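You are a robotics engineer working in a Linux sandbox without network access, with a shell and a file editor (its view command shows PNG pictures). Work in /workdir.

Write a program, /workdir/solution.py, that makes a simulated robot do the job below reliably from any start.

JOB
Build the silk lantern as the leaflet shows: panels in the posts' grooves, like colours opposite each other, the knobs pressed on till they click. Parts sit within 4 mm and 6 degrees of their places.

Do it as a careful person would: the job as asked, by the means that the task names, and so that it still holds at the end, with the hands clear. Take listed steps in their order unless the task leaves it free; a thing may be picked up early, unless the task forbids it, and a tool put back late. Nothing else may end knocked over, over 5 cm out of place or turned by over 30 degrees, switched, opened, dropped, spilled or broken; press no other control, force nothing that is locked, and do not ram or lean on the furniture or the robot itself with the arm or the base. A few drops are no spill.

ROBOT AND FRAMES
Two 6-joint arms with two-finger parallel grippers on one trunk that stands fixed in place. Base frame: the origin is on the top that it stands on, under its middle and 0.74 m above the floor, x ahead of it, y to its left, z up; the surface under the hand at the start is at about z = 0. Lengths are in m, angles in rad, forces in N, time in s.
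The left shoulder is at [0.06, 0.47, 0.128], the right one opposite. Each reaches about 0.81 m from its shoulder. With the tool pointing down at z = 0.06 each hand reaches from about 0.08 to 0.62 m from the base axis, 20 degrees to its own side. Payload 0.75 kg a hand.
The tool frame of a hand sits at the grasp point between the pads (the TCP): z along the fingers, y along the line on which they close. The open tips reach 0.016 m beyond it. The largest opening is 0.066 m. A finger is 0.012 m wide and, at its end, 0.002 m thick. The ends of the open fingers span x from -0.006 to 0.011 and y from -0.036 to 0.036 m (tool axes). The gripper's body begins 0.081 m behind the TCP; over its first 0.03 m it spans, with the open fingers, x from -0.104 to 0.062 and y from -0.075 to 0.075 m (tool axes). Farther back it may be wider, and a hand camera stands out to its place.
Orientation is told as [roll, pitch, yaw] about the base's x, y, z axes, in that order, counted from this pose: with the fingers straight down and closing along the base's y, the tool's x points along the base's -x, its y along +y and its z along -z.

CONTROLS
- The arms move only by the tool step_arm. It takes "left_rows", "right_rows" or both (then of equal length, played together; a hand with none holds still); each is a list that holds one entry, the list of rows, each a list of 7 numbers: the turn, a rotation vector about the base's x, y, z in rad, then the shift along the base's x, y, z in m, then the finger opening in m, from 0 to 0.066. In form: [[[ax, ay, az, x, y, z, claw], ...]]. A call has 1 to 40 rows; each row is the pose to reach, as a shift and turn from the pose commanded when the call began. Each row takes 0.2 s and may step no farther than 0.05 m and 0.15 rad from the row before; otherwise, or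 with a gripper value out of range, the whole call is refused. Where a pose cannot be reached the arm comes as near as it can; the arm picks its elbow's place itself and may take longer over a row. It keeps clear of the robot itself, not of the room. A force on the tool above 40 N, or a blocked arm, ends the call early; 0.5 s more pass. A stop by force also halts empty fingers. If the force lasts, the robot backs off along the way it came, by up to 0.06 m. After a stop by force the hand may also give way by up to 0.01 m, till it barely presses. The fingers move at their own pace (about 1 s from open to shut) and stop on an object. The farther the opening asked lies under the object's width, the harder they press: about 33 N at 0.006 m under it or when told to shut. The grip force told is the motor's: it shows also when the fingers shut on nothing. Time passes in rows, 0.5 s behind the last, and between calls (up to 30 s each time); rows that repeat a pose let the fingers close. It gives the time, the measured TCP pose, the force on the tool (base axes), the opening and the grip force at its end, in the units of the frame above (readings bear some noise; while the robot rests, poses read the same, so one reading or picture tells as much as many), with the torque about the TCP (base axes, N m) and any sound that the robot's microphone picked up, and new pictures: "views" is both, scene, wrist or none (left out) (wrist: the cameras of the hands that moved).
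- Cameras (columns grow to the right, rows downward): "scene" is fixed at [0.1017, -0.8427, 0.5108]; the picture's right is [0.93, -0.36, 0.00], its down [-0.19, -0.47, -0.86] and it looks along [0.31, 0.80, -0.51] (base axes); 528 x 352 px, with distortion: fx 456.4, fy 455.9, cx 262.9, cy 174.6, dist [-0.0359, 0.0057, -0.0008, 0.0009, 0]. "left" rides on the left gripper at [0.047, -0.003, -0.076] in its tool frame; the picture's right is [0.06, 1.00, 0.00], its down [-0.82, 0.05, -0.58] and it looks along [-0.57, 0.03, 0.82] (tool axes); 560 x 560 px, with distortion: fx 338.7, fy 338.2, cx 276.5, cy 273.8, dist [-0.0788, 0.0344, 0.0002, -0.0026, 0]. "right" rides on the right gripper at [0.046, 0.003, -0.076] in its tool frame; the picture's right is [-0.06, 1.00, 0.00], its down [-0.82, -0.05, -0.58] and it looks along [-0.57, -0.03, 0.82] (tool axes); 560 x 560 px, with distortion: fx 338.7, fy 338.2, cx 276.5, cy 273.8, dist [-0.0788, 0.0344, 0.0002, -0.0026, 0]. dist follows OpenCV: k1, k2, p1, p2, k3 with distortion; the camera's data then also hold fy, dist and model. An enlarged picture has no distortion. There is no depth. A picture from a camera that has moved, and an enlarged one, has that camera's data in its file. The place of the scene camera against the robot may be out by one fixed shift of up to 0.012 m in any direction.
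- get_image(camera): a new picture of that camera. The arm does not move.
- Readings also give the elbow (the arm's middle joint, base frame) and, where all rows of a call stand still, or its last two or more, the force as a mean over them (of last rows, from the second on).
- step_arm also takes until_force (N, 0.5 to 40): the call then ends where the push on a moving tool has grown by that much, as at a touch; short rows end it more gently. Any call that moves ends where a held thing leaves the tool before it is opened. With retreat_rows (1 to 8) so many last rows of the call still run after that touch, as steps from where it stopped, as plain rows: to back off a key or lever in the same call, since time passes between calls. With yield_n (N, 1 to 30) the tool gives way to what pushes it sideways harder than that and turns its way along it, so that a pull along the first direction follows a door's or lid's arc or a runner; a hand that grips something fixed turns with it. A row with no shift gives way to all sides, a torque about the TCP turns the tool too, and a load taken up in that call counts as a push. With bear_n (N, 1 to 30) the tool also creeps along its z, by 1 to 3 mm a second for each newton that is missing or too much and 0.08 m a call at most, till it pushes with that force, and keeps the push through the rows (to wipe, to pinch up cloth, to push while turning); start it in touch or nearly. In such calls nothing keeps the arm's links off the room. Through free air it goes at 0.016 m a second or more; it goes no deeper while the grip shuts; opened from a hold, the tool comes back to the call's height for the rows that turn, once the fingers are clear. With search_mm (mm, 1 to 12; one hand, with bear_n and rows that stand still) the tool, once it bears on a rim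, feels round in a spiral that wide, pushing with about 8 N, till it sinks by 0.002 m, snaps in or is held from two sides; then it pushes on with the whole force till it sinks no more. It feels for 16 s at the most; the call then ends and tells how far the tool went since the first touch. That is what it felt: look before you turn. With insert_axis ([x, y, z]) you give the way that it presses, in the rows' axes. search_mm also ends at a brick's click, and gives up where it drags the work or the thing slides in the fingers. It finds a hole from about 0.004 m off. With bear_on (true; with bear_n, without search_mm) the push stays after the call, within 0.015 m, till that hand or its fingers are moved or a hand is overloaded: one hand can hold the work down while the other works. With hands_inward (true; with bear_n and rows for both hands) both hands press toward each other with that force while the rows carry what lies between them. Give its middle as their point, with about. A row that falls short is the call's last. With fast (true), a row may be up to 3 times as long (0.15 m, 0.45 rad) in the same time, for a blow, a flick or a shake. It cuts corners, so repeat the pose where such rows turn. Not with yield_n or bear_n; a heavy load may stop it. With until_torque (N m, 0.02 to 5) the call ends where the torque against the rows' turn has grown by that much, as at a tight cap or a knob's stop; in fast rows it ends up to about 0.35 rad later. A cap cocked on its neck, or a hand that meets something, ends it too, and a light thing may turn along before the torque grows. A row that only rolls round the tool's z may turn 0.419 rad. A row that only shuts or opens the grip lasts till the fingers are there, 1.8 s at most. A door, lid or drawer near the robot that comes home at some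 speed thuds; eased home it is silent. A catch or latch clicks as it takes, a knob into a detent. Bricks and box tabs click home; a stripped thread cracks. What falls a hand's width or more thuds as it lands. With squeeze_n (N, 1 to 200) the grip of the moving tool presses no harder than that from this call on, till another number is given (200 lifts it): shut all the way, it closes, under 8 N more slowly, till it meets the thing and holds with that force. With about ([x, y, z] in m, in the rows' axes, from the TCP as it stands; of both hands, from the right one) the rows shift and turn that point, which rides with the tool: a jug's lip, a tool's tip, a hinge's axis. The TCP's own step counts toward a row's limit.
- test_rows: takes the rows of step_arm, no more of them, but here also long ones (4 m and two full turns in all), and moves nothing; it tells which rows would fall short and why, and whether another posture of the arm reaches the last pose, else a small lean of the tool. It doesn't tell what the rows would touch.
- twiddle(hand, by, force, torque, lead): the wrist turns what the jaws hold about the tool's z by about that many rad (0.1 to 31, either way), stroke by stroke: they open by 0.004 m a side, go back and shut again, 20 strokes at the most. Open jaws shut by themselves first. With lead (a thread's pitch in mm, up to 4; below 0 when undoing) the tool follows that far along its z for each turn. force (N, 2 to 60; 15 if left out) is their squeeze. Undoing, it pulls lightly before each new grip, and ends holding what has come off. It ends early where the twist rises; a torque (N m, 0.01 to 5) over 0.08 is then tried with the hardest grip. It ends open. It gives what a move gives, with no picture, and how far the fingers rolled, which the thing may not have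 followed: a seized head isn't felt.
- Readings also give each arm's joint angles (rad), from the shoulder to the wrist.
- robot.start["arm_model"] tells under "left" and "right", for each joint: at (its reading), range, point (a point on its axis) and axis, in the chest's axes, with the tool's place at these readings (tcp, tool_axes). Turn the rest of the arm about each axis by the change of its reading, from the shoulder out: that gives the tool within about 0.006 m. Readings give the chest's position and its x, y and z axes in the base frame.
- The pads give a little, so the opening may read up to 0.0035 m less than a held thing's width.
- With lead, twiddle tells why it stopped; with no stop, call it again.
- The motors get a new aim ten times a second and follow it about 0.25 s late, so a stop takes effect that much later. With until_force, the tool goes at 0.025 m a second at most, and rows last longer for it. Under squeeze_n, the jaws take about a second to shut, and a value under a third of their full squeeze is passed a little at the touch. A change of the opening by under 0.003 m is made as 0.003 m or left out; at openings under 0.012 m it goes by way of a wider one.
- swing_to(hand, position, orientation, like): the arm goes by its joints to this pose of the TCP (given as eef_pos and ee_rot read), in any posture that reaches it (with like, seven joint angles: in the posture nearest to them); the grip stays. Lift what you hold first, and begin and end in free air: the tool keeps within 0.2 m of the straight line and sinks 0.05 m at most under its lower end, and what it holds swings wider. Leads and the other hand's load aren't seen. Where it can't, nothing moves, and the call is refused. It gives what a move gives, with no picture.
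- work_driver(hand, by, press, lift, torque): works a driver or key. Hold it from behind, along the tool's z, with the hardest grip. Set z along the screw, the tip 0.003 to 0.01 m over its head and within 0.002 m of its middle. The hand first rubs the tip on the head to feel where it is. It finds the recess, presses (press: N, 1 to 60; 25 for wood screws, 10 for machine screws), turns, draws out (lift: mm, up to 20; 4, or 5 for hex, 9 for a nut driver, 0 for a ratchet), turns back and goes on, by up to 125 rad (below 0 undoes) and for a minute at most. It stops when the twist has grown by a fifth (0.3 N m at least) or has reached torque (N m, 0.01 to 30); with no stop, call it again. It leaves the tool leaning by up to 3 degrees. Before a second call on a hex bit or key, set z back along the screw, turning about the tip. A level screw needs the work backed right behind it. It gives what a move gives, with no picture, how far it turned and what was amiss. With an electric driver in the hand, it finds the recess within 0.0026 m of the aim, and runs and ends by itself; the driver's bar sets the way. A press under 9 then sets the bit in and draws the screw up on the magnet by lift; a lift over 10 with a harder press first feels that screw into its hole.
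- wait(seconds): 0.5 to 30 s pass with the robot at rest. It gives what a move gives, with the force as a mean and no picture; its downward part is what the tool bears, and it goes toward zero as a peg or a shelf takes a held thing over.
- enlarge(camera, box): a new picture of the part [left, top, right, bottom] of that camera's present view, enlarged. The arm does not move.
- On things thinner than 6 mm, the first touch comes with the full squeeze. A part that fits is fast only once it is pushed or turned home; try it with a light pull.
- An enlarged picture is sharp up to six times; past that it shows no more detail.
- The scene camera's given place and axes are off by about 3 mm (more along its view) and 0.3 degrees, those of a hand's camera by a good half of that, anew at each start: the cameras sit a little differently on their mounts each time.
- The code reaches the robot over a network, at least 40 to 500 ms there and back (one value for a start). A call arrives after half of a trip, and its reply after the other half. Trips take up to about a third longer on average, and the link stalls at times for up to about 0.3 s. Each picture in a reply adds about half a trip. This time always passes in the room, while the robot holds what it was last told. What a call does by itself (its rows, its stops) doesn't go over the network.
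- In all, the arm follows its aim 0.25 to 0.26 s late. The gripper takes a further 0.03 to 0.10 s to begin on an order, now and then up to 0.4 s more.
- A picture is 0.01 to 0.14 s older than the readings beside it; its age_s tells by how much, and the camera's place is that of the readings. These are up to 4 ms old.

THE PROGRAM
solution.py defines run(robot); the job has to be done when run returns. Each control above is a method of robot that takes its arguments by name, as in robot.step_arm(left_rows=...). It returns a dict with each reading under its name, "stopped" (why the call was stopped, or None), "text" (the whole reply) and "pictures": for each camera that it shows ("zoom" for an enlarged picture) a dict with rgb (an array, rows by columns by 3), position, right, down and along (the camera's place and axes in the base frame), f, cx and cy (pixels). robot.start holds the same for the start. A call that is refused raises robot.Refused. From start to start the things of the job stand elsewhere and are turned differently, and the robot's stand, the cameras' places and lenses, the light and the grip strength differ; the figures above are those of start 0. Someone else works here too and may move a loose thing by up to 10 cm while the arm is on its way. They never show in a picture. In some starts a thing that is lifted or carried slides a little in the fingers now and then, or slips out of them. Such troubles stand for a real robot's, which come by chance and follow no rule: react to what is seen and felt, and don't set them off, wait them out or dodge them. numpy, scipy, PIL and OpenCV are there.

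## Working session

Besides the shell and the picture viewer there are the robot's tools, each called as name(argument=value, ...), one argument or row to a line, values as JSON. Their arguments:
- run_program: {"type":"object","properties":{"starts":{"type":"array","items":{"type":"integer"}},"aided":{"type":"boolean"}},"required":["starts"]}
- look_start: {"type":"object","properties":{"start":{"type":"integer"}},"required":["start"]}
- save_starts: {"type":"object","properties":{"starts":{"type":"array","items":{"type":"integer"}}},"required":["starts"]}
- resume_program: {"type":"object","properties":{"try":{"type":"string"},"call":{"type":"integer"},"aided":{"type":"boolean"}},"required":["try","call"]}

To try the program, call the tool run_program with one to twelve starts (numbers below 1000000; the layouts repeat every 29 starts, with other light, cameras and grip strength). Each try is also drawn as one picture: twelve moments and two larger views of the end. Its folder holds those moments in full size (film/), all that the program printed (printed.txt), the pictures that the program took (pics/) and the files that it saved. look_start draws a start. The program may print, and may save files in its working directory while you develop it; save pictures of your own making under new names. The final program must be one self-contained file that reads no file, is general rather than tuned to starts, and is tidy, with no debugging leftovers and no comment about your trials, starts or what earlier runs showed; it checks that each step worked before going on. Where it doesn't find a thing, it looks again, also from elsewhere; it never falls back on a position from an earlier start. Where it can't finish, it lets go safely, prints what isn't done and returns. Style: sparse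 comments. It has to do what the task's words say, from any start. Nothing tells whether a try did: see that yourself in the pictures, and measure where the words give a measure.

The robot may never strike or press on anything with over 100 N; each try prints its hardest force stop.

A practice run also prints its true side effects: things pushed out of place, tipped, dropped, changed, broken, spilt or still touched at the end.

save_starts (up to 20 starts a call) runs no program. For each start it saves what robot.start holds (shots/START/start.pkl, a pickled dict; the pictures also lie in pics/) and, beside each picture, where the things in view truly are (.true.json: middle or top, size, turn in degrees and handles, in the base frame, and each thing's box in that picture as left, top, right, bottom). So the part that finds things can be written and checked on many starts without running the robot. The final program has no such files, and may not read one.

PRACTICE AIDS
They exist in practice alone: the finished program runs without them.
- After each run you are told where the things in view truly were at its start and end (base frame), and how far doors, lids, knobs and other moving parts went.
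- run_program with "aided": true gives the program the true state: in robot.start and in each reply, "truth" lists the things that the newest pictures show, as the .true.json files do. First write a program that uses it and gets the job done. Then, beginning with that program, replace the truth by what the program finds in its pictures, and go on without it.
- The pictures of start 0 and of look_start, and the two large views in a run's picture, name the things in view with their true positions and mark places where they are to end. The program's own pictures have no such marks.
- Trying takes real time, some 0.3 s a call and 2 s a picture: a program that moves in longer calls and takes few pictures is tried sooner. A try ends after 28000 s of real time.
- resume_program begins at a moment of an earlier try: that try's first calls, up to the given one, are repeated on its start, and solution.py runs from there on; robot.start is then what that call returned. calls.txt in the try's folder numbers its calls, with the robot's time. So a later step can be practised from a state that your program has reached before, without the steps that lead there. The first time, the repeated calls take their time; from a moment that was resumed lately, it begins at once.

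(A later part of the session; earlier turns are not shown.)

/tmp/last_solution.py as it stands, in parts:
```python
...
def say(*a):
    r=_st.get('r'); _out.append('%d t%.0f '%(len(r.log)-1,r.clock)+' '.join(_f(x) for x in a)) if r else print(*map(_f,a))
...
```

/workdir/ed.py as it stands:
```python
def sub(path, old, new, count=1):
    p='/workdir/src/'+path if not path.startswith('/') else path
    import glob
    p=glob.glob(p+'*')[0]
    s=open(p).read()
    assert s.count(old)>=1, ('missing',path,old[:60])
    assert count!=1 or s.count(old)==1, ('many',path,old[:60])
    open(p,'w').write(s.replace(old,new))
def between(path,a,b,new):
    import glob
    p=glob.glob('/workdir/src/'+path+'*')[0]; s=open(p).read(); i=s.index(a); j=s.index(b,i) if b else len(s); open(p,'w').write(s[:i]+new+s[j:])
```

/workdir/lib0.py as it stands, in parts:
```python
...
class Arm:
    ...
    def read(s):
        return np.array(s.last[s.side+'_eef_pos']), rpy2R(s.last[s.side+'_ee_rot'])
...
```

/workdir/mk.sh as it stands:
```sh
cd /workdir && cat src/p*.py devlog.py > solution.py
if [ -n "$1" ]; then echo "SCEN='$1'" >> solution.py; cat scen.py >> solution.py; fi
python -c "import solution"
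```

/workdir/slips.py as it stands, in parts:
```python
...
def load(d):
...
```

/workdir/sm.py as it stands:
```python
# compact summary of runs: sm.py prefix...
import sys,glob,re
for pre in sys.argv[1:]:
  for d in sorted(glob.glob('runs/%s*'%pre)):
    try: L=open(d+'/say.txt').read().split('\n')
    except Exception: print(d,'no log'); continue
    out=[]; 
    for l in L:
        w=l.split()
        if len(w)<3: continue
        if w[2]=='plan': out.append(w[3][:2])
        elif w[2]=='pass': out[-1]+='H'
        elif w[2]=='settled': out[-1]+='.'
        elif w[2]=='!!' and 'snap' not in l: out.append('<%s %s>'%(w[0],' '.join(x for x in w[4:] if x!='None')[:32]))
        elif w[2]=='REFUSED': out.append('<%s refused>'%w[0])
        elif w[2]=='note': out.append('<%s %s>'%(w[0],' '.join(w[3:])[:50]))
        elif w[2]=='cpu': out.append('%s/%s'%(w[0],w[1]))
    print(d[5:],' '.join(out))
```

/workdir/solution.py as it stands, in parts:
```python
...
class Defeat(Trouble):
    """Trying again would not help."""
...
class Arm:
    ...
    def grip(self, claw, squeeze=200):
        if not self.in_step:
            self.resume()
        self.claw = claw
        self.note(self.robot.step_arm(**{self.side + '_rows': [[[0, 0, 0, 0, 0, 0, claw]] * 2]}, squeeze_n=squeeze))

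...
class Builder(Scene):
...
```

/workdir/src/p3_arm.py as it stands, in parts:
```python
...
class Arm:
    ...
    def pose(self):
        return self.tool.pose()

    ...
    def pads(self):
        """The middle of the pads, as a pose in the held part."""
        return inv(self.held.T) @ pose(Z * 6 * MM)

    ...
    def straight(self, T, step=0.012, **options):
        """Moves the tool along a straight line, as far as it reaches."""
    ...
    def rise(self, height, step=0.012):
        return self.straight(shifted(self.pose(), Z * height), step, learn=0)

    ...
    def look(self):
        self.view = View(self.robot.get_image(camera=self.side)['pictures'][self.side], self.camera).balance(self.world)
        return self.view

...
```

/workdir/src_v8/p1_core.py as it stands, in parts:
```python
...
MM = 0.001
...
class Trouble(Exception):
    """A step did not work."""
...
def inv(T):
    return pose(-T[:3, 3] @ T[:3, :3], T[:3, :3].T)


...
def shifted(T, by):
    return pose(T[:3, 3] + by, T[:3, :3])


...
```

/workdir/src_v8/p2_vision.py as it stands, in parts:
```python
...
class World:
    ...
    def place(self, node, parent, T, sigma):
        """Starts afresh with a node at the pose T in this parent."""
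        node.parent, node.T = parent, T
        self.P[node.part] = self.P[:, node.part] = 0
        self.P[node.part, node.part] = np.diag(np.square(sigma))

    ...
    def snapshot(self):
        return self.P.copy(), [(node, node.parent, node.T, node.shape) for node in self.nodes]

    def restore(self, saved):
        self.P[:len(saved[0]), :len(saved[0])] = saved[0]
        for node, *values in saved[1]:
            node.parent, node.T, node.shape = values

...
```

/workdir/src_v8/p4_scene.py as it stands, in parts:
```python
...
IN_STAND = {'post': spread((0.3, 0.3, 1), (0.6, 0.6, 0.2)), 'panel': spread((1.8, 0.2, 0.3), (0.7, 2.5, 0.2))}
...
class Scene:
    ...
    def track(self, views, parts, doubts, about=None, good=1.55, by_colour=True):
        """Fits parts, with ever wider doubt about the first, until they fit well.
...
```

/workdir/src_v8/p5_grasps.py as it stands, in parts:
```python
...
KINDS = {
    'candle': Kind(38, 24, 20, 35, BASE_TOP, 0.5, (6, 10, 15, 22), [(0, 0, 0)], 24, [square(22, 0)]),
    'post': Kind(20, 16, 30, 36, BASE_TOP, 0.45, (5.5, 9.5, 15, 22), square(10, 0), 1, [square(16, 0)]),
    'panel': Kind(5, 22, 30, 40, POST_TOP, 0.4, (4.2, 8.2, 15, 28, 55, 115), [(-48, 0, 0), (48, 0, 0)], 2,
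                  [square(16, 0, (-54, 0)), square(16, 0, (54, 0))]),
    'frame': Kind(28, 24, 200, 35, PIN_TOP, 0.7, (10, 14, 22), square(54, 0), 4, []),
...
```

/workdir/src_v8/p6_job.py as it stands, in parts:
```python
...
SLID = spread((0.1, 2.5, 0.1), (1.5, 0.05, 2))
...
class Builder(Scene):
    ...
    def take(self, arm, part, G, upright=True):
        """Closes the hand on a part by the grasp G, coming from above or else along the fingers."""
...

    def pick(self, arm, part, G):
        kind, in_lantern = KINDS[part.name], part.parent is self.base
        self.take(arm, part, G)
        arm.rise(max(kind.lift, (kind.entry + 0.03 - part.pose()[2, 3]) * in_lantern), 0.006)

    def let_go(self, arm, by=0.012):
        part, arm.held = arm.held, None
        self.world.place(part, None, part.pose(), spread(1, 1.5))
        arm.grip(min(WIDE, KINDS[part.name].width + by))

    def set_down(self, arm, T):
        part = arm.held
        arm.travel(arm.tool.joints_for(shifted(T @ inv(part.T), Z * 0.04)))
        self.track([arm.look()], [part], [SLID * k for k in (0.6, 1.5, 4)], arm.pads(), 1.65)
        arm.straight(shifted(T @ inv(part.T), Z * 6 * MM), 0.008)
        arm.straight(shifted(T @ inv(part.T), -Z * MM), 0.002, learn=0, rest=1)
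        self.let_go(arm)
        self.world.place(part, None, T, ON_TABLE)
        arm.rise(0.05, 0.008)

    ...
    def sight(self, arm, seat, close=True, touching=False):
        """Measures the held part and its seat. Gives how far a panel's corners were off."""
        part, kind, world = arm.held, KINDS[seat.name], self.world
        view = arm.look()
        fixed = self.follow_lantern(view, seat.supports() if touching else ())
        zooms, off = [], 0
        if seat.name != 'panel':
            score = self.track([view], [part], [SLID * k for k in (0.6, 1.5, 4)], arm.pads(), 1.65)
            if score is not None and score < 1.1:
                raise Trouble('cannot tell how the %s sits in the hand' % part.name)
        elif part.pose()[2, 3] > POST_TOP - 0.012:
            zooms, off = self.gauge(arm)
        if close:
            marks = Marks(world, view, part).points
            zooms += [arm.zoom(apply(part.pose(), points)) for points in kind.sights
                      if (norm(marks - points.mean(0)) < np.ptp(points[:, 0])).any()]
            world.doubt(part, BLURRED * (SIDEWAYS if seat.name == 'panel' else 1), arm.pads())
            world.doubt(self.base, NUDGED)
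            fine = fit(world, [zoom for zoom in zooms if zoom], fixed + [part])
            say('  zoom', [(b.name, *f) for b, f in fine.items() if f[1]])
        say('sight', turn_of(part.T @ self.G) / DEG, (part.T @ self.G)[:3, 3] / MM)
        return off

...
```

```bash
cd /workdir && python - <<'EOF'
import glob,re,numpy as np
# scores of the first in-hand track after a grip, by part
import collections
S=collections.defaultdict(list)
for d in sorted(glob.glob('runs/05[4-9]_*')+glob.glob('runs/060_*')):
    try: L=open(d+'/say.txt').read().split('\n')
    except: continue
    name=None; cur=[]
    for l in L:
        w=l.split()
        if len(w)<4: continue
        if w[2]=='grip': name=w[3]; cur=[]
        elif w[2]=='track' and name==w[3]: cur.append(l)
        elif w[2]=='sight' and name:
            nums=[float(x) for x in re.findall(r'-?\d+\.?\d*(?:e-?\d+)?',' '.join(w[3:]))]
            if cur:
                n=[float(x) for x in re.findall(r'-?\d+\.?\d*',cur[-1].split(name)[1])]
                S[name].append((n[0]+n[2],len(cur),*nums,d[5:],w[0]))
            name=None
for k,v in S.items():
    a=np.array([x[:8] for x in v]); print(k,len(a),np.percentile(a[:,0],[0,2,10,50]).round(2),np.bincount(a[:,1].astype(int)))
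    for x in v:
        if abs(x[7])>3 or abs(x[3])>5 or x[0]<1.5: print('   ',np.round(x[:8],2),x[8:])
EOF
```

```text
candle 30 [1.62 1.67 1.77 1.84] [ 0 29  0  1]
    [ 1.93  1.   -0.41  0.15  0.01 -1.96  0.01  3.89] ('060_start170', '46')
post 121 [1.5  1.6  1.75 1.87] [  0 116   1   3   0   0   1]
    [  1.5    6.     0.85 -13.04   0.08  -1.2    0.58  21.68] ('054_start149', '108')
    [ 1.85  1.    0.26  0.83 -0.06  0.4  -0.02 -4.36] ('054_start149', '320')
    [ 1.84  1.   -0.07 -0.24 -0.18 -0.75 -0.02 -3.6 ] ('054_start172', '181')
    [ 1.71  1.   -0.3  -0.08  0.2  -0.76 -0.09 10.11] ('057_start153', '110')
    [ 1.88  2.    0.09 -0.79  0.32  0.3   0.04 13.26] ('058_start158', '109')
    [ 1.86  1.    0.17 -0.51  0.24  0.14  0.03 10.46] ('058_start158', '184')
    [ 1.89  1.    0.01  0.05 -0.13  0.38 -0.06  3.03] ('060_start174', '165')
frame 30 [1.67 1.68 1.69 1.78] [ 0 29  0  1]
knob 121 [1.53 1.79 1.84 1.88] [  0 120   0   1]
    [ 1.91  1.    0.62  2.62 -0.01  0.47  0.02 -3.48] ('057_start151', '573')
    [ 1.87  1.    0.99  2.51 -0.01 -0.16  0.01 -3.52] ('057_start151', '666')
    [ 1.88  1.    0.4   2.81  0.   -1.33  0.02 -5.44] ('058_start161', '754')
    [ 1.89  1.   -0.08  1.29 -0.   -1.76 -0.04 -3.61] ('059_start164', '663')
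    [ 1.88  1.   -0.13  3.41  0.03 -1.41 -0.17 -3.05] ('059_start167', '591')
    [ 1.88  1.    0.91  5.18 -0.04  0.35  0.05 -1.7 ] ('060_start171', '563')
    [ 1.93  1.   -0.11  2.32  0.   -3.37 -0.05 -4.07] ('060_start171', '628')
```

```bash
cd /workdir && cat > e.py <<'EOF'
from ed import *
between('p6', "    def pick(self, arm, part, G):", "    def let_go(", '''    def find_load(self, arm, view, hanging=True):
        """Measures how a part sits between the pads; a hanging post may have slid far down. Gives how well it fits."""
        part, saved, results = arm.held, self.world.snapshot(), []
        for drop in (0, 0.011, 0.02) if hanging and part.name == 'post' else (0,):
            self.world.restore(saved)
            part.T = inv(arm.pose()) @ shifted(part.pose(), -Z * drop)
            score = self.track([view], [part], [SLID * k for k in (0.6, 1.5, 4)], arm.pads(), 1.65)
            if score is None and not drop:
                return None
            results.append(((score or 0) - 0.06 * bool(drop), self.world.snapshot()))
            if results[-1][0] > 1.65:
                break
        score, state = max(results, key=lambda result: result[0])
        self.world.restore(state if score > 1.0 else saved)
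        return score

    def pick(self, arm, part, G):
        kind, stand, rest = KINDS[part.name], part.parent, part.pose()[2, 3]
        self.take(arm, part, G)
        arm.rise(max(kind.lift, (kind.entry + 0.03 - part.pose()[2, 3]) * (stand is self.base)), 0.006)
        if stand and part.name == 'post':
            self.check_lift(arm, rest)

    def check_lift(self, arm, rest):
        """A post that has slid in the hand is lifted farther or, if its foot is still in the socket, set back."""
        post, meant = arm.held, arm.held.pose()[2, 3]
        self.find_load(arm, arm.look())
        height = post.pose()[2, 3]
        say('lifted', (meant - rest) / MM, (height - rest) / MM)
        if height < rest + 0.018:
            arm.rise(rest - height, 0.003)
            self.let_go(arm)
            self.world.place(post, *self.homes[post][0], IN_STAND['post'])
            raise Trouble('the post slid in the hand')
        if height < meant - 4 * MM:
            arm.rise(meant - height, 0.006)

''')
sub('p6', """        self.track([arm.look()], [part], [SLID * k for k in (0.6, 1.5, 4)], arm.pads(), 1.65)
        arm.straight(shifted(T @ inv(part.T), Z * 6""", """        self.find_load(arm, arm.look())
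        arm.straight(shifted(T @ inv(part.T), Z * 6""")
sub('p6', "            score = self.track([view], [part], [SLID * k for k in (0.6, 1.5, 4)], arm.pads(), 1.65)\n            if score is not None and score < 1.1:", "            score = self.find_load(arm, view, not touching)\n            if score is not None and score < 1.1:")
EOF
cat ed.py; python e.py && sed -n 70,125p src/p6_job.py && ./mk.sh
```

```text
def sub(path, old, new, count=1):
    p='/workdir/src/'+path if not path.startswith('/') else path
    import glob
    p=glob.glob(p+'*')[0]
    s=open(p).read()
    assert s.count(old)>=1, ('missing',path,old[:60])
    assert count!=1 or s.count(old)==1, ('many',path,old[:60])
    open(p,'w').write(s.replace(old,new))
def between(path,a,b,new):
    import glob
    p=glob.glob('/workdir/src/'+path+'*')[0]; s=open(p).read(); i=s.index(a); j=s.index(b,i) if b else len(s); open(p,'w').write(s[:i]+new+s[j:])
        arm.held = part
        self.G = G  # dev

    def find_load(self, arm, view, hanging=True):
        """Measures how a part sits between the pads; a hanging post may have slid far down. Gives how well it fits."""
        part, saved, results = arm.held, self.world.snapshot(), []
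        for drop in (0, 0.011, 0.02) if hanging and part.name == 'post' else (0,):
            self.world.restore(saved)
            part.T = inv(arm.pose()) @ shifted(part.pose(), -Z * drop)
            score = self.track([view], [part], [SLID * k for k in (0.6, 1.5, 4)], arm.pads(), 1.65)
            if score is None and not drop:
                return None
            results.append(((score or 0) - 0.06 * bool(drop), self.world.snapshot()))
            if results[-1][0] > 1.65:
                break
        score, state = max(results, key=lambda result: result[0])
        self.world.restore(state if score > 1.0 else saved)
        return score

    def pick(self, arm, part, G):
        kind, stand, rest = KINDS[part.name], part.parent, part.pose()[2, 3]
        self.take(arm, part, G)
        arm.rise(max(kind.lift, (kind.entry + 0.03 - part.pose()[2, 3]) * (stand is self.base)), 0.006)
        if stand and part.name == 'post':
            self.check_lift(arm, rest)

    def check_lift(self, arm, rest):
        """A post that has slid in the hand is lifted farther or, if its foot is still in the socket, set back."""
        post, meant = arm.held, arm.held.pose()[2, 3]
        self.find_load(arm, arm.look())
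        height = post.pose()[2, 3]
        say('lifted', (meant - rest) / MM, (height - rest) / MM)
        if height < rest + 0.018:
            arm.rise(rest - height, 0.003)
            self.let_go(arm)
            self.world.place(post, *self.homes[post][0], IN_STAND['post'])
            raise Trouble('the post slid in the hand')
        if height < meant - 4 * MM:
            arm.rise(meant - height, 0.006)

    def let_go(self, arm, by=0.012):
        part, arm.held = arm.held, None
        self.world.place(part, None, part.pose(), spread(1, 1.5))
        arm.grip(min(WIDE, KINDS[part.name].width + by))

    def set_down(self, arm, T):
        part = arm.held
        arm.travel(arm.tool.joints_for(shifted(T @ inv(part.T), Z * 0.04)))
        self.find_load(arm, arm.look())
        arm.straight(shifted(T @ inv(part.T), Z * 6 * MM), 0.008)
        arm.straight(shifted(T @ inv(part.T), -Z * MM), 0.002, learn=0, rest=1)
        self.let_go(arm)
        self.world.place(part, None, T, ON_TABLE)
        arm.rise(0.05, 0.008)

    @contextlib.contextmanager
```

run_program(
  starts=[190,149,158],
)

```text
start 190: the program ran to its end; ended at 1089 s after 641 calls; force stops 0; side effects: none; picture: runs/066_start190/film.png
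truly, at the start (base frame, m): lantern base middle [0.184, -0.209, 0.015], turned -78.0 degrees; battery candle middle [0.4, -0.289, 0.033], turned 144.0 degrees; grooved post middle [0.405, -0.411, 0.088], turned -85.0 degrees; grooved post middle [0.41, -0.471, 0.088], turned 5.0 degrees; grooved post middle [0.47, -0.466, 0.088], turned -85.0 degrees; grooved post middle [0.465, -0.406, 0.088], turned -175.0 degrees; pink silk panel middle [0.431, 0.14, 0.065], turned -13.0 degrees; teal silk panel middle [0.422, 0.099, 0.065], turned -13.0 degrees; pink silk panel middle [0.4, 0.005, 0.065], turned -13.0 degrees; teal silk panel middle [0.411, 0.055, 0.065], turned -13.0 degrees; lantern frame middle [0.25, 0.066, 0.006], turned -179.0 degrees; brass knob middle [0.522, -0.421, 0.013], turned -12.0 degrees; brass knob middle [0.508, -0.273, 0.013], turned -153.0 degrees; brass knob middle [0.344, -0.114, 0.013], turned 158.0 degrees; brass knob middle [0.307, -0.47, 0.013], turned 106.0 degrees; poppy stem middle [0.5, 0.357, 0.075], turned -90.0 degrees
truly, at the end (base frame, m): lantern base middle [0.184, -0.209, 0.015], turned -78.0 degrees; battery candle middle [0.184, -0.208, 0.041], turned 168.0 degrees; grooved post middle [0.143, -0.273, 0.088], turned 12.0 degrees; grooved post middle [0.248, -0.25, 0.088], turned 102.0 degrees; grooved post middle [0.225, -0.145, 0.088], turned -168.0 degrees; grooved post middle [0.119, -0.168, 0.088], turned -78.0 degrees; pink silk panel middle [0.236, -0.197, 0.087], turned -78.0 degrees; teal silk panel middle [0.172, -0.157, 0.087], turned -167.0 degrees; pink silk panel middle [0.131, -0.221, 0.087], turned -78.0 degrees; teal silk panel middle [0.195, -0.262, 0.087], turned -168.0 degrees; lantern frame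 middle [0.184, -0.21, 0.151], turned -168.0 degrees; brass knob middle [0.225, -0.145, 0.17], turned 60.0 degrees; brass knob middle [0.143, -0.273, 0.17], turned -135.0 degrees; brass knob middle [0.248, -0.25, 0.17], turned 154.0 degrees; brass knob middle [0.119, -0.168, 0.17], turned 179.0 degrees; leaf collar middle [0.26, 0.435, 0.011], turned -60.0 degrees

start 149: the program ran to its end; ended at 1502 s after 729 calls; force stops 0; side effects: none; picture: runs/066_start149/film.png
truly, at the start (base frame, m): lantern base middle [0.256, -0.16, 0.015], turned 5.0 degrees; battery candle middle [0.427, -0.473, 0.033], turned 119.0 degrees; grooved post middle [0.431, -0.336, 0.088], turned -97.0 degrees; grooved post middle [0.424, -0.395, 0.088], turned -7.0 degrees; grooved post middle [0.483, -0.403, 0.088], turned -97.0 degrees; grooved post middle [0.491, -0.343, 0.088], turned 173.0 degrees; pink silk panel middle [0.482, 0.132, 0.065], turned 4.0 degrees; teal silk panel middle [0.485, 0.091, 0.065], turned 4.0 degrees; pink silk panel middle [0.492, -0.006, 0.065], turned 4.0 degrees; teal silk panel middle [0.488, 0.045, 0.065], turned 4.0 degrees; lantern frame middle [0.33, 0.08, 0.006], turned 4.0 degrees; brass knob middle [0.111, -0.159, 0.013], turned -144.0 degrees; brass knob middle [0.369, -0.098, 0.013], turned 74.0 degrees; brass knob middle [0.417, -0.236, 0.013], turned -32.0 degrees; brass knob middle [0.28, -0.371, 0.013], turned -86.0 degrees; stepped block middle [0.365, 0.55, 0.027], turned -90.0 degrees
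truly, at the end (base frame, m): lantern base middle [0.256, -0.16, 0.015], turned 5.0 degrees; battery candle middle [0.257, -0.159, 0.041], turned -89.0 degrees; grooved post middle [0.206, -0.218, 0.088], turned 5.0 degrees; grooved post middle [0.314, -0.209, 0.088], turned 94.0 degrees; grooved post middle [0.198, -0.11, 0.088], turned -85.0 degrees; grooved post middle [0.305, -0.102, 0.088], turned -175.0 degrees; pink silk panel middle [0.31, -0.156, 0.087], turned -85.0 degrees; teal silk panel middle [0.251, -0.106, 0.087], turned -176.0 degrees; pink silk panel middle [0.201, -0.163, 0.087], turned -85.0 degrees; teal silk panel middle [0.261, -0.214, 0.087], turned -176.0 degrees; lantern frame middle [0.256, -0.16, 0.151], turned 95.0 degrees; brass knob middle [0.314, -0.209, 0.17], turned 82.0 degrees; brass knob middle [0.305, -0.102, 0.17], turned -144.0 degrees; brass knob middle [0.198, -0.11, 0.17], turned 15.0 degrees; brass knob middle [0.206, -0.218, 0.17], turned -77.0 degrees; leaf collar middle [0.26, 0.435, 0.011], turned -60.0 degrees
Setback: the knob slipped out of the hand

start 158: the program ran to its end; ended at 1246 s after 686 calls; force stops 0; side effects: none; picture: runs/066_start158/film.png
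truly, at the start (base frame, m): lantern base middle [0.324, -0.206, 0.015], turned 31.0 degrees; battery candle middle [0.494, -0.165, 0.033], turned 66.0 degrees; grooved post middle [0.449, -0.402, 0.088], turned -96.0 degrees; grooved post middle [0.442, -0.461, 0.088], turned -6.0 degrees; grooved post middle [0.502, -0.468, 0.088], turned -96.0 degrees; grooved post middle [0.508, -0.408, 0.088], turned 174.0 degrees; pink silk panel middle [0.475, 0.12, 0.065], turned 1.0 degrees; teal silk panel middle [0.476, 0.078, 0.065], turned 1.0 degrees; pink silk panel middle [0.478, -0.018, 0.065], turned 1.0 degrees; teal silk panel middle [0.477, 0.032, 0.065], turned 1.0 degrees; lantern frame middle [0.224, 0.055, 0.006], turned -53.0 degrees; brass knob middle [0.38, -0.498, 0.013], turned -152.0 degrees; brass knob middle [0.234, -0.357, 0.013], turned 70.0 degrees; stepped block middle [0.365, 0.55, 0.027], turned -90.0 degrees; small pink petal cup middle [0.485, 0.55, 0.014], turned -40.0 degrees; small orange petal cup middle [0.48, 0.65, 0.014], turned -90.0 degrees
truly, at the end (base frame, m): lantern base middle [0.324, -0.206, 0.015], turned 31.0 degrees; battery candle middle [0.324, -0.206, 0.041], turned 70.0 degrees; grooved post middle [0.25, -0.187, 0.088], turned -59.0 degrees; grooved post middle [0.306, -0.28, 0.088], turned 31.0 degrees; grooved post middle [0.343, -0.131, 0.088], turned -149.0 degrees; grooved post middle [0.399, -0.224, 0.088], turned 121.0 degrees; pink silk panel middle [0.296, -0.159, 0.087], turned -149.0 degrees; teal silk panel middle [0.371, -0.178, 0.087], turned -59.0 degrees; pink silk panel middle [0.352, -0.253, 0.087], turned -149.0 degrees; teal silk panel middle [0.279, -0.234, 0.087], turned 121.0 degrees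; lantern frame middle [0.324, -0.206, 0.151], turned -59.0 degrees; brass knob middle [0.399, -0.224, 0.17], turned -120.0 degrees; brass knob middle [0.343, -0.131, 0.17], turned 136.0 degrees; brass knob middle [0.25, -0.187, 0.17], turned 176.0 degrees; brass knob middle [0.306, -0.28, 0.17], turned -60.0 degrees; stepped block middle [0.365, 0.55, 0.027], turned -90.0 degrees
Setback: the frame slipped out of the hand
```

```bash
cd /workdir && python sm.py 066 && grep -h -B4 lifted runs/066_*/say.txt | grep -E "lifted|track post" | cut -c1-110 && for d in runs/066_*; do echo $d; grep -A14 lifted $d/say.txt | grep sight | cut -c1-90 | head -8; done
```

```text
066_start149 ca. po. po. po. po.. paH. paH. paH. paH. fr. kn <572 stopped in row 7 (right hand): t> <573 the knob slipped out of the hand> <583 found knob 1.69 [325.25 -417.66 9.15] 82.31> <587 found knob 1.66 [326.03 -418.47 8.45] 78.24> kn <587 aside False knob right [0.40 -0.03] [0.67 0.00 -0.>. kn. kn. kn. 729/t1501
066_start158 ca. po. po. po. po. paH. paH. paH. paH. fr <511 the frame slipped out of the hand> <513 stopped in row 1 (right hand): t> <522 found frame 1.61 [221.32 51.57 6.01] 0.00> <526 found frame 1.55 [220.89 52.08 6.01] 0.00> fr. kn. kn. kn. kn. 686/t1246
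066_start190 ca. po. po. po. po. paH. paH. paH. paH. fr. kn. kn. kn. kn. 641/t1089
66 t151    track post [0.89] [81] [0.87] [4691]
68 t154    track post [0.94] [109] [0.92] [8229]
73 t162    track post [0.95] [165] [0.94] [15153]
73 t162 lifted 34.34 34.50
96 t205    track post [0.90] [79] [0.91] [4888]
98 t208    track post [0.92] [107] [0.94] [8546]
103 t217    track post [0.94] [162] [0.95] [15271]
103 t217 lifted 34.05 34.55
130 t271    track post [0.84] [79] [0.92] [4818]
132 t273    track post [0.90] [105] [0.93] [7818]
137 t282    track post [0.90] [162] [0.95] [15422]
137 t282 lifted 34.98 35.20
159 t326    track post [0.81] [105] [0.88] [4857]
161 t329    track post [0.90] [146] [0.91] [8145]
166 t338    track post [0.94] [221] [0.93] [15594]
166 t338 lifted 34.92 34.99
71 t150    track post [0.93] [73] [0.91] [4440]
73 t152    track post [0.92] [101] [0.92] [7561]
79 t162    track post [0.97] [153] [0.95] [13183]
79 t162 lifted 34.65 34.52
102 t201    track post [0.89] [76] [0.93] [4572]
104 t203    track post [0.96] [100] [0.93] [7840]
109 t211    track post [0.93] [148] [0.96] [13635]
109 t211 lifted 34.86 34.58
137 t259    track post [0.87] [101] [0.79] [4258]
139 t262    track post [0.93] [137] [0.82] [7646]
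145 t272    track post [0.91] [212] [0.88] [14124]
145 t272 lifted 34.75 34.92
167 t310    track post [0.93] [103] [0.72] [4550]
169 t312    track post [0.92] [145] [0.77] [7962]
174 t320    track post [0.91] [210] [0.81] [14214]
174 t320 lifted 34.33 34.32
67 t126    track post [0.91] [78] [0.85] [4874]
69 t128    track post [0.93] [107] [0.89] [8911]
74 t134    track post [0.94] [160] [0.93] [15790]
74 t134 lifted 35.68 36.01
98 t171    track post [0.90] [78] [0.87] [4963]
100 t173    track post [0.90] [104] [0.90] [8155]
105 t181    track post [0.87] [165] [0.92] [15921]
105 t181 lifted 34.71 35.60
132 t225    track post [0.90] [104] [0.86] [4809]
134 t227    track post [0.93] [143] [0.86] [8164]
140 t237    track post [0.94] [218] [0.91] [15563]
140 t237 lifted 33.68 33.89
163 t273    track post [0.92] [107] [0.78] [4905]
165 t275    track post [0.93] [147] [0.80] [8408]
170 t282    track post [0.86] [224] [0.83] [16164]
170 t282 lifted 33.96 34.55
runs/066_start149
75 t172 sight [0.12 -0.45 0.31] [0.21 0.02 -1.87]
78 t175 sight [0.16 -0.61 0.36] [0.27 0.04 -2.00]
81 t179 sight [0.22 -0.56 0.44] [0.16 0.06 -2.16]
105 t225 sight [0.23 -0.57 0.05] [0.14 0.03 -1.73]
108 t229 sight [0.39 -0.74 0.06] [0.20 0.07 -1.76]
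111 t232 sight [0.42 -0.75 0.05] [0.24 0.09 -1.92]
139 t295 sight [0.72 -0.54 -0.01] [0.56 -0.05 -1.83]
142 t299 sight [0.50 -0.64 0.08] [0.55 0.01 -1.94]
runs/066_start158
81 t175 sight [0.01 -0.13 -0.04] [-0.17 0.05 -0.09]
84 t178 sight [-0.01 -0.26 -0.02] [-0.17 0.05 -0.08]
87 t180 sight [-0.00 -0.31 0.07] [-0.03 0.05 -0.28]
111 t219 sight [0.51 -0.45 0.07] [0.31 0.10 -1.27]
114 t222 sight [0.47 -0.48 0.09] [0.15 0.12 -1.16]
117 t224 sight [0.53 -0.54 0.07] [0.29 0.16 -1.27]
147 t284 sight [0.03 -0.20 0.13] [-1.78 -0.01 1.04]
150 t286 sight [-0.00 -0.30 0.07] [-1.88 0.01 1.21]
runs/066_start190
76 t142 sight [-0.25 -0.72 -0.06] [0.24 -0.09 -1.87]
79 t144 sight [-0.13 -0.89 0.05] [0.03 -0.01 -0.32]
82 t146 sight [-0.10 -0.91 0.12] [0.07 0.01 -0.35]
107 t188 sight [0.77 -0.29 -0.06] [0.30 0.28 -2.08]
110 t191 sight [0.89 -0.45 0.01] [0.36 0.28 -2.20]
113 t193 sight [0.89 -0.44 0.20] [0.37 0.25 -2.26]
142 t246 sight [0.23 -0.21 -0.08] [0.62 0.02 -0.39]
145 t249 sight [0.18 -0.37 -0.21] [0.60 0.01 -0.36]
```

```bash
cd /workdir && python clean.py final_v9.py && ./mk.sh && cat >> solution.py <<'EOF'

_run0 = run
def run(robot):
    class R:
        Refused = robot.Refused
        start = dict(robot.start)
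        def __getattr__(s, n): return getattr(robot, n)
    R.start['pictures'] = {c: robot.get_image(camera=c)['pictures'][c] for c in ('left', 'right')}
    if 'arm_model' not in R.start:
        R.start['arm_model'] = _pk.load(open('/workdir/runs/066_start190/log.pkl', 'rb'))[2]['arm_model']
    slides = [0.02, 0, 0.011]
    take0, inst0 = Builder.take, Builder.install
    def take(self, arm, part, G, upright=True):
        take0(self, arm, part, G, upright)
        d = slides.pop(0) if part.name == 'post' and slides else 0
        if d:
            arm.held = None
            arm.grip(0.03); arm.rise(d, 0.004); arm.grip(0.0, 30)
            arm.held = part
            KINDS['post'].lift = 0.036 - d - 0.002
        else:
            KINDS['post'].lift = 0.036
    def install(self, name, count):
        if name == 'post' and count > 2: raise Defeat('end of test')
        inst0(self, name, count)
    Builder.take, Builder.install = take, install
    _run0(R())
EOF
python -c "import solution"
```

```text
unused local search score
undefined set() lines 3016 long 0 130
```

resume_program(
  try="066_start190",
  call=1,
)

```text
start 190: the program ran to its end; ended at 275 s after 159 calls; force stops 0; side effects: none; picture: runs/067_start190/film.png
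truly, at the start (base frame, m): lantern base middle [0.184, -0.209, 0.015], turned -78.0 degrees; battery candle middle [0.4, -0.289, 0.033], turned 144.0 degrees; grooved post middle [0.405, -0.411, 0.088], turned -85.0 degrees; grooved post middle [0.41, -0.471, 0.088], turned 5.0 degrees; grooved post middle [0.47, -0.466, 0.088], turned -85.0 degrees; grooved post middle [0.465, -0.406, 0.088], turned -175.0 degrees; pink silk panel middle [0.431, 0.14, 0.065], turned -13.0 degrees; teal silk panel middle [0.422, 0.099, 0.065], turned -13.0 degrees; pink silk panel middle [0.4, 0.005, 0.065], turned -13.0 degrees; teal silk panel middle [0.411, 0.055, 0.065], turned -13.0 degrees; lantern frame middle [0.25, 0.066, 0.006], turned -179.0 degrees; brass knob middle [0.522, -0.421, 0.013], turned -12.0 degrees; brass knob middle [0.508, -0.273, 0.013], turned -153.0 degrees; brass knob middle [0.344, -0.114, 0.013], turned 158.0 degrees; brass knob middle [0.307, -0.47, 0.013], turned 106.0 degrees; poppy stem middle [0.5, 0.357, 0.075], turned -90.0 degrees
truly, at the end (base frame, m): lantern base middle [0.184, -0.209, 0.015], turned -78.0 degrees; battery candle middle [0.183, -0.209, 0.041], turned 171.0 degrees; grooved post middle [0.142, -0.273, 0.088], turned 12.0 degrees; grooved post middle [0.248, -0.25, 0.088], turned 102.0 degrees; grooved post middle [0.47, -0.466, 0.088], turned -85.0 degrees; grooved post middle [0.465, -0.406, 0.088], turned -175.0 degrees; pink silk panel middle [0.431, 0.14, 0.065], turned -13.0 degrees; teal silk panel middle [0.422, 0.099, 0.065], turned -13.0 degrees; pink silk panel middle [0.4, 0.005, 0.065], turned -13.0 degrees; teal silk panel middle [0.411, 0.055, 0.065], turned -13.0 degrees; lantern frame middle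 [0.25, 0.066, 0.006], turned -179.0 degrees; brass knob middle [0.522, -0.421, 0.013], turned -12.0 degrees; brass knob middle [0.508, -0.273, 0.013], turned -153.0 degrees; brass knob middle [0.344, -0.114, 0.013], turned 158.0 degrees; brass knob middle [0.307, -0.47, 0.013], turned 106.0 degrees; leaf collar middle [0.26, 0.435, 0.011], turned -60.0 degrees
Setback: the post slid in the hand
Stopped: end of test. Not in place: post, post, panel, panel, panel, panel, frame, knob, knob, knob, knob.
```

```bash
cd /workdir && cp final_v9.py solution.py && d=runs/$(ls runs | tail -1) && echo $d && grep -E "lifted|note|seated|grip" $d/say.txt | cut -c1-120; grep -B7 lifted $d/say.txt | grep -E "track post|lifted" | cut -c1-90; diff final_v8.py final_v9.py
```

```text
runs/067_start190
43 t100 grip candle 36.70 0.93 [-0.49 -1.04 1.55]
67 t132 seated candle 1.92 [-0.13 -0.03 0.23] [-0.21 0.55 -0.20]
74 t146 grip post 19.10 0.64 [0.67 0.89 0.57]
79 t151 lifted 32.05 12.64
81 t156 note the post slid in the hand
92 t171 grip post 19.10 0.30 [0.30 0.71 0.66]
94 t173 lifted 36.16 36.75
118 t208 seated post 1.83 [-0.25 0.15 0.08] [-0.29 0.13 -0.28]
125 t223 grip post 19.10 0.57 [0.09 -0.42 0.29]
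130 t229 lifted 32.69 22.31
156 t269 seated post 1.79 [0.01 0.05 -0.21] [0.03 0.13 -0.25]
69 t138    track post [0.87] [76] [0.87] [4746]
71 t140    track post [0.94] [104] [0.89] [8715]
79 t151    track post [0.42] [170] [0.53] [17050]
79 t151    track post [0.36] [171] [0.53] [17843]
79 t151    track post [0.64] [117] [0.88] [9859]
79 t151    track post [0.92] [116] [0.92] [9750]
79 t151 lifted 32.05 12.64
86 t162    track post [0.95] [73] [0.86] [4889]
88 t164    track post [0.96] [105] [0.90] [8760]
94 t173    track post [0.95] [160] [0.94] [15610]
94 t173 lifted 36.16 36.75
118 t208    track post [0.95] [83] [0.88] [5504]
120 t216    track post [0.91] [75] [0.85] [4834]
122 t218    track post [0.92] [105] [0.88] [8328]
130 t229    track post [0.96] [139] [0.91] [11708]
130 t229 lifted 32.69 22.31
2353a2354,2369
>     def find_load(self, arm, view, hanging=True):
>         """Measures how a part sits between the pads; a hanging post may have slid far down. Gives how well it fits."""
>         part, saved, results = arm.held, self.world.snapshot(), []
>         for drop in (0, 0.011, 0.02) if hanging and part.name == 'post' else (0,):
>             self.world.restore(saved)
>             part.T = inv(arm.pose()) @ shifted(part.pose(), -Z * drop)
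>             score = self.track([view], [part], [SLID * k for k in (0.6, 1.5, 4)], arm.pads(), 1.65)
>             if score is None and not drop:
>                 return None
>             results.append(((score or 0) - 0.06 * bool(drop), self.world.snapshot()))
>             if results[-1][0] > 1.65:
>                 break
>         score, state = max(results, key=lambda result: result[0])
>         self.world.restore(state if score > 1.0 else saved)
>         return score
> 
2355c2371
<         kind, in_lantern = KINDS[part.name], part.parent is self.base
---
>         kind, stand, rest = KINDS[part.name], part.parent, part.pose()[2, 3]
2357c2373,2388
<         arm.rise(max(kind.lift, (kind.entry + 0.03 - part.pose()[2, 3]) * in_lantern), 0.006)
---
>         arm.rise(max(kind.lift, (kind.entry + 0.03 - part.pose()[2, 3]) * (stand is self.base)), 0.006)
>         if stand and part.name == 'post':
>             self.check_lift(arm, rest)
> 
>     def check_lift(self, arm, rest):
>         """A post that has slid in the hand is lifted farther or, if its foot is still in the socket, set back."""
>         post, meant = arm.held, arm.held.pose()[2, 3]
>         self.find_load(arm, arm.look())
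>         height = post.pose()[2, 3]
>         if height < rest + 0.018:
>             arm.rise(rest - height, 0.003)
>             self.let_go(arm)
>             self.world.place(post, *self.homes[post][0], IN_STAND['post'])
>             raise Trouble('the post slid in the hand')
>         if height < meant - 4 * MM:
>             arm.rise(meant - height, 0.006)
2367c2398
<         self.track([arm.look()], [part], [SLID * k for k in (0.6, 1.5, 4)], arm.pads(), 1.65)
---
>         self.find_load(arm, arm.look())
2530c2561
<             score = self.track([view], [part], [SLID * k for k in (0.6, 1.5, 4)], arm.pads(), 1.65)
---
>             score = self.find_load(arm, view, not touching)
```

run_program(
  starts=[194,195,196,197,198,199],
)

```text
start 194: the program ran to its end; ended at 1456 s after 740 calls; force stops 0; side effects: none; picture: runs/068_start194/film.png
truly, at the start (base frame, m): lantern base middle [0.247, -0.167, 0.015], turned -86.0 degrees; battery candle middle [0.086, -0.268, 0.033], turned -127.0 degrees; grooved post middle [0.412, -0.439, 0.088], turned -101.0 degrees; grooved post middle [0.401, -0.498, 0.088], turned -11.0 degrees; grooved post middle [0.46, -0.509, 0.088], turned -101.0 degrees; grooved post middle [0.471, -0.45, 0.088], turned 169.0 degrees; pink silk panel middle [0.425, 0.122, 0.065], turned -1.0 degrees; teal silk panel middle [0.425, 0.08, 0.065], turned -1.0 degrees; pink silk panel middle [0.423, -0.016, 0.065], turned -1.0 degrees; teal silk panel middle [0.424, 0.034, 0.065], turned -1.0 degrees; lantern frame middle [0.247, 0.03, 0.006], turned 104.0 degrees; brass knob middle [0.318, -0.33, 0.013], turned -72.0 degrees; brass knob middle [0.379, -0.13, 0.013], turned -48.0 degrees; brass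 knob middle [0.22, -0.501, 0.013], turned 8.0 degrees; brass knob middle [0.296, -0.375, 0.013], turned -118.0 degrees; panel holder middle [0.424, 0.055, 0.014], turned -91.0 degrees
truly, at the end (base frame, m): lantern base middle [0.247, -0.167, 0.015], turned -86.0 degrees; battery candle middle [0.248, -0.166, 0.041], turned -143.0 degrees; grooved post middle [0.197, -0.224, 0.088], turned 4.0 degrees; grooved post middle [0.305, -0.217, 0.088], turned 94.0 degrees; grooved post middle [0.19, -0.116, 0.088], turned -86.0 degrees; grooved post middle [0.298, -0.109, 0.088], turned -176.0 degrees; pink silk panel middle [0.302, -0.163, 0.087], turned -86.0 degrees; teal silk panel middle [0.244, -0.112, 0.087], turned -177.0 degrees; pink silk panel middle [0.193, -0.17, 0.087], turned 94.0 degrees; teal silk panel middle [0.251, -0.221, 0.087], turned -177.0 degrees; lantern frame middle [0.247, -0.167, 0.151], turned 94.0 degrees; brass knob middle [0.19, -0.116, 0.17], turned -34.0 degrees; brass knob middle [0.298, -0.109, 0.17], turned -69.0 degrees; brass knob middle [0.197, -0.224, 0.17], turned 88.0 degrees; brass knob middle [0.305, -0.217, 0.17], turned -97.0 degrees; leaf collar middle [0.26, 0.435, 0.011], turned -60.0 degrees
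Setback: the knob slipped out of the hand
Setback: the knob slipped out of the hand

start 195: the program ran to its end; ended at 1237 s after 688 calls; force stops 0; side effects: none; picture: runs/068_start195/film.png
truly, at the start (base frame, m): lantern base middle [0.211, -0.227, 0.015], turned 90.0 degrees; battery candle middle [0.518, -0.509, 0.033], turned 90.0 degrees; grooved post middle [0.413, -0.372, 0.088], turned -90.0 degrees; grooved post middle [0.413, -0.432, 0.088], turned 0.0 degrees; grooved post middle [0.473, -0.432, 0.088], turned -90.0 degrees; grooved post middle [0.473, -0.372, 0.088], turned 180.0 degrees; pink silk panel middle [0.486, 0.137, 0.065], turned -24.0 degrees; teal silk panel middle [0.469, 0.1, 0.065], turned -24.0 degrees; pink silk panel middle [0.429, 0.012, 0.065], turned -24.0 degrees; teal silk panel middle [0.45, 0.058, 0.065], turned -24.0 degrees; lantern frame middle [0.145, -0.031, 0.006], turned -161.0 degrees; brass knob middle [0.324, -0.268, 0.013], turned 154.0 degrees; brass knob middle [0.444, -0.222, 0.013], turned 136.0 degrees; brass knob middle [0.499, -0.205, 0.013], turned 103.0 degrees; brass knob middle [0.241, -0.358, 0.013], turned 96.0 degrees; stepped block middle [0.365, 0.55, 0.027], turned -90.0 degrees
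truly, at the end (base frame, m): lantern base middle [0.211, -0.227, 0.015], turned 90.0 degrees; battery candle middle [0.211, -0.226, 0.041], turned -161.0 degrees; grooved post middle [0.157, -0.28, 0.088], turned 0.0 degrees; grooved post middle [0.265, -0.281, 0.088], turned 90.0 degrees; grooved post middle [0.157, -0.173, 0.088], turned -90.0 degrees; grooved post middle [0.265, -0.172, 0.088], turned -180.0 degrees; pink silk panel middle [0.266, -0.227, 0.087], turned -90.0 degrees; teal silk panel middle [0.21, -0.172, 0.087], turned -180.0 degrees; pink silk panel middle [0.157, -0.227, 0.087], turned -90.0 degrees; teal silk panel middle [0.211, -0.281, 0.087], turned 180.0 degrees; lantern frame middle [0.211, -0.226, 0.151], turned 180.0 degrees; brass knob middle [0.157, -0.28, 0.17], turned -177.0 degrees; brass knob middle [0.157, -0.173, 0.17], turned 149.0 degrees; brass knob middle [0.265, -0.172, 0.17], turned 132.0 degrees; brass knob middle [0.265, -0.281, 0.17], turned -127.0 degrees; leaf collar middle [0.26, 0.435, 0.011], turned -60.0 degrees
Setback: the knob slipped out of the hand

start 196: the program ran to its end; ended at 1217 s after 696 calls; force stops 0; side effects: none; picture: runs/068_start196/film.png
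truly, at the start (base frame, m): lantern base middle [0.179, -0.192, 0.015], turned -179.0 degrees; battery candle middle [0.482, -0.26, 0.033], turned -18.0 degrees; grooved post middle [0.319, -0.408, 0.088], turned -80.0 degrees; grooved post middle [0.33, -0.467, 0.088], turned 10.0 degrees; grooved post middle [0.389, -0.457, 0.088], turned -80.0 degrees; grooved post middle [0.378, -0.398, 0.088], turned -170.0 degrees; pink silk panel middle [0.452, 0.118, 0.065], turned 10.0 degrees; teal silk panel middle [0.46, 0.077, 0.065], turned 10.0 degrees; pink silk panel middle [0.477, -0.018, 0.065], turned 10.0 degrees; teal silk panel middle [0.468, 0.032, 0.065], turned 10.0 degrees; lantern frame middle [0.295, 0.025, 0.006], turned 100.0 degrees; brass knob middle [0.247, -0.348, 0.013], turned -127.0 degrees; brass knob middle [0.445, -0.14, 0.013], turned -143.0 degrees; brass knob middle [0.475, -0.459, 0.013], turned 124.0 degrees; brass knob middle [0.313, -0.238, 0.013], turned -114.0 degrees; post holder middle [0.354, -0.433, 0.014], turned -80.0 degrees
truly, at the end (base frame, m): lantern base middle [0.179, -0.192, 0.015], turned -179.0 degrees; battery candle middle [0.179, -0.192, 0.041], turned 18.0 degrees; grooved post middle [0.126, -0.247, 0.088], turned 1.0 degrees; grooved post middle [0.234, -0.245, 0.088], turned 91.0 degrees; grooved post middle [0.232, -0.137, 0.088], turned -179.0 degrees; grooved post middle [0.124, -0.139, 0.088], turned -89.0 degrees; pink silk panel middle [0.234, -0.191, 0.087], turned -89.0 degrees; teal silk panel middle [0.178, -0.138, 0.087], turned -178.0 degrees; pink silk panel middle [0.125, -0.194, 0.087], turned -89.0 degrees; teal silk panel middle [0.18, -0.246, 0.087], turned -179.0 degrees; lantern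 frame middle [0.18, -0.192, 0.151], turned -179.0 degrees; brass knob middle [0.234, -0.245, 0.17], turned -94.0 degrees; brass knob middle [0.232, -0.137, 0.17], turned -125.0 degrees; brass knob middle [0.124, -0.139, 0.17], turned -157.0 degrees; brass knob middle [0.126, -0.247, 0.17], turned -36.0 degrees; leaf collar middle [0.26, 0.435, 0.011], turned -60.0 degrees
Setback: the post slid in the hand
Setback: the frame is not in its place

start 197: the program ran to its end; ended at 1248 s after 692 calls; force stops 0; side effects: none; picture: runs/068_start197/film.png
truly, at the start (base frame, m): lantern base middle [0.394, -0.187, 0.015], turned -57.0 degrees; battery candle middle [0.346, -0.35, 0.033], turned 82.0 degrees; grooved post middle [0.452, -0.359, 0.088], turned -127.0 degrees; grooved post middle [0.416, -0.407, 0.088], turned -37.0 degrees; grooved post middle [0.464, -0.443, 0.088], turned -127.0 degrees; grooved post middle [0.5, -0.395, 0.088], turned 143.0 degrees; pink silk panel middle [0.471, 0.154, 0.065], turned -2.0 degrees; teal silk panel middle [0.47, 0.113, 0.065], turned -2.0 degrees; pink silk panel middle [0.466, 0.017, 0.065], turned -2.0 degrees; teal silk panel middle [0.468, 0.067, 0.065], turned -2.0 degrees; lantern frame middle [0.17, -0.049, 0.006], turned -26.0 degrees; brass knob middle [0.232, -0.248, 0.013], turned -66.0 degrees; brass knob middle [0.173, -0.246, 0.013], turned -79.0 degrees; brass knob middle [0.425, -0.513, 0.013], turned 46.0 degrees; brass knob middle [0.221, -0.512, 0.013], turned -108.0 degrees; stepped block middle [0.365, 0.55, 0.027], turned -90.0 degrees
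truly, at the end (base frame, m): lantern base middle [0.37, -0.205, 0.015], turned -57.0 degrees; battery candle middle [0.371, -0.205, 0.041], turned -6.0 degrees; grooved post middle [0.445, -0.22, 0.088], turned 123.0 degrees; grooved post middle [0.296, -0.189, 0.088], turned -57.0 degrees; grooved post middle [0.386, -0.13, 0.088], turned -147.0 degrees; grooved post middle [0.355, -0.28, 0.088], turned 33.0 degrees; pink silk panel middle [0.342, -0.159, 0.087], turned -147.0 degrees; teal silk panel middle [0.416, -0.175, 0.087], turned -57.0 degrees; pink silk panel middle [0.4, -0.25, 0.087], turned -147.0 degrees; teal silk panel middle [0.325, -0.234, 0.087], turned -57.0 degrees; lantern frame middle [0.371, -0.204, 0.151], turned -57.0 degrees; brass knob middle [0.445, -0.22, 0.17], turned 116.0 degrees; brass knob middle [0.296, -0.189, 0.17], turned -91.0 degrees; brass knob middle [0.386, -0.129, 0.17], turned 108.0 degrees; brass knob middle [0.355, -0.28, 0.17], turned -62.0 degrees; leaf collar middle [0.26, 0.435, 0.011], turned -60.0 degrees
Setback: the frame slipped out of the hand

start 198: the program ran to its end; ended at 1606 s after 667 calls; force stops 0; side effects: none; picture: runs/068_start198/film.png
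truly, at the start (base frame, m): lantern base middle [0.374, -0.195, 0.015], turned 95.0 degrees; grooved post middle [0.345, -0.407, 0.088], turned -84.0 degrees; grooved post middle [0.352, -0.467, 0.088], turned 6.0 degrees; grooved post middle [0.411, -0.461, 0.088], turned -84.0 degrees; grooved post middle [0.405, -0.401, 0.088], turned -174.0 degrees; pink silk panel middle [0.434, 0.138, 0.065], turned -13.0 degrees; teal silk panel middle [0.424, 0.097, 0.065], turned -13.0 degrees; pink silk panel middle [0.403, 0.003, 0.065], turned -13.0 degrees; teal silk panel middle [0.414, 0.053, 0.065], turned -13.0 degrees; lantern frame middle [0.191, 0.094, 0.006], turned 34.0 degrees; brass knob middle [0.248, -0.221, 0.013], turned 84.0 degrees; brass knob middle [0.219, -0.065, 0.013], turned 10.0 degrees; brass knob middle [0.484, -0.287, 0.013], turned 92.0 degrees; post holder middle [0.378, -0.434, 0.014], turned -84.0 degrees; panel holder middle [0.419, 0.073, 0.014], turned -103.0 degrees; lantern leaflet middle [0.622, -0.193, 0.133], turned -90.0 degrees
truly, at the end (base frame, m): lantern base middle [0.374, -0.194, 0.015], turned 95.0 degrees; battery candle middle [0.374, -0.194, 0.041], turned 121.0 degrees; grooved post middle [0.316, -0.145, 0.088], turned -85.0 degrees; grooved post middle [0.324, -0.252, 0.088], turned 5.0 degrees; grooved post middle [0.423, -0.137, 0.088], turned -175.0 degrees; pink silk panel middle [0.37, -0.141, 0.087], turned -175.0 degrees; teal silk panel middle [0.428, -0.19, 0.087], turned -86.0 degrees; pink silk panel middle [0.378, -0.249, 0.087], turned -176.0 degrees; teal silk panel middle [0.32, -0.199, 0.087], turned -86.0 degrees; lantern frame middle [0.375, -0.194, 0.151], turned 5.0 degrees; brass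 knob middle [0.316, -0.145, 0.17], turned 92.0 degrees; brass knob middle [0.325, -0.252, 0.17], turned -64.0 degrees; brass knob middle [0.432, -0.244, 0.17], turned -29.0 degrees; brass knob middle [0.423, -0.137, 0.17], turned 68.0 degrees; post holder middle [0.378, -0.434, 0.014], turned -84.0 degrees; poppy stem middle [0.45, 0.357, 0.075], turned -90.0 degrees

start 199: the program ran to its end; ended at 1244 s after 640 calls; force stops 0; side effects: none; picture: runs/068_start199/film.png
truly, at the start (base frame, m): lantern base middle [0.178, -0.215, 0.015], turned -88.0 degrees; battery candle middle [0.385, -0.24, 0.033], turned -159.0 degrees; grooved post middle [0.303, -0.308, 0.088], turned -87.0 degrees; grooved post middle [0.307, -0.368, 0.088], turned 3.0 degrees; grooved post middle [0.367, -0.364, 0.088], turned -87.0 degrees; grooved post middle [0.363, -0.304, 0.088], turned -177.0 degrees; pink silk panel middle [0.489, 0.141, 0.065], turned 0.0 degrees; teal silk panel middle [0.489, 0.099, 0.065], turned 0.0 degrees; pink silk panel middle [0.49, 0.003, 0.065], turned 0.0 degrees; teal silk panel middle [0.489, 0.053, 0.065], turned 0.0 degrees; lantern frame middle [0.258, 0.036, 0.006], turned -17.0 degrees; brass knob middle [0.302, -0.418, 0.013], turned -12.0 degrees; brass knob middle [0.327, -0.092, 0.013], turned 32.0 degrees; brass knob middle [0.549, -0.422, 0.013], turned 142.0 degrees; poppy stem middle [0.5, 0.357, 0.075], turned -90.0 degrees; post holder middle [0.335, -0.336, 0.014], turned -87.0 degrees
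truly, at the end (base frame, m): lantern base middle [0.178, -0.215, 0.015], turned -88.0 degrees; battery candle middle [0.178, -0.214, 0.041], turned -156.0 degrees; grooved post middle [0.127, -0.271, 0.088], turned 2.0 degrees; grooved post middle [0.234, -0.267, 0.088], turned 92.0 degrees; grooved post middle [0.123, -0.163, 0.088], turned -88.0 degrees; grooved post middle [0.23, -0.16, 0.088], turned -178.0 degrees; pink silk panel middle [0.232, -0.214, 0.087], turned -88.0 degrees; teal silk panel middle [0.176, -0.162, 0.087], turned 2.0 degrees; pink silk panel middle [0.125, -0.217, 0.087], turned -88.0 degrees; teal silk panel middle [0.18, -0.269, 0.087], turned -179.0 degrees; lantern frame middle [0.178, -0.216, 0.151], turned 2.0 degrees; brass knob middle [0.123, -0.163, 0.17], turned 4.0 degrees; brass knob middle [0.23, -0.16, 0.17], turned 29.0 degrees; brass knob middle [0.234, -0.267, 0.17], turned 20.0 degrees; brass knob middle [0.127, -0.271, 0.17], turned -124.0 degrees; leaf collar middle [0.26, 0.435, 0.011], turned -60.0 degrees
```

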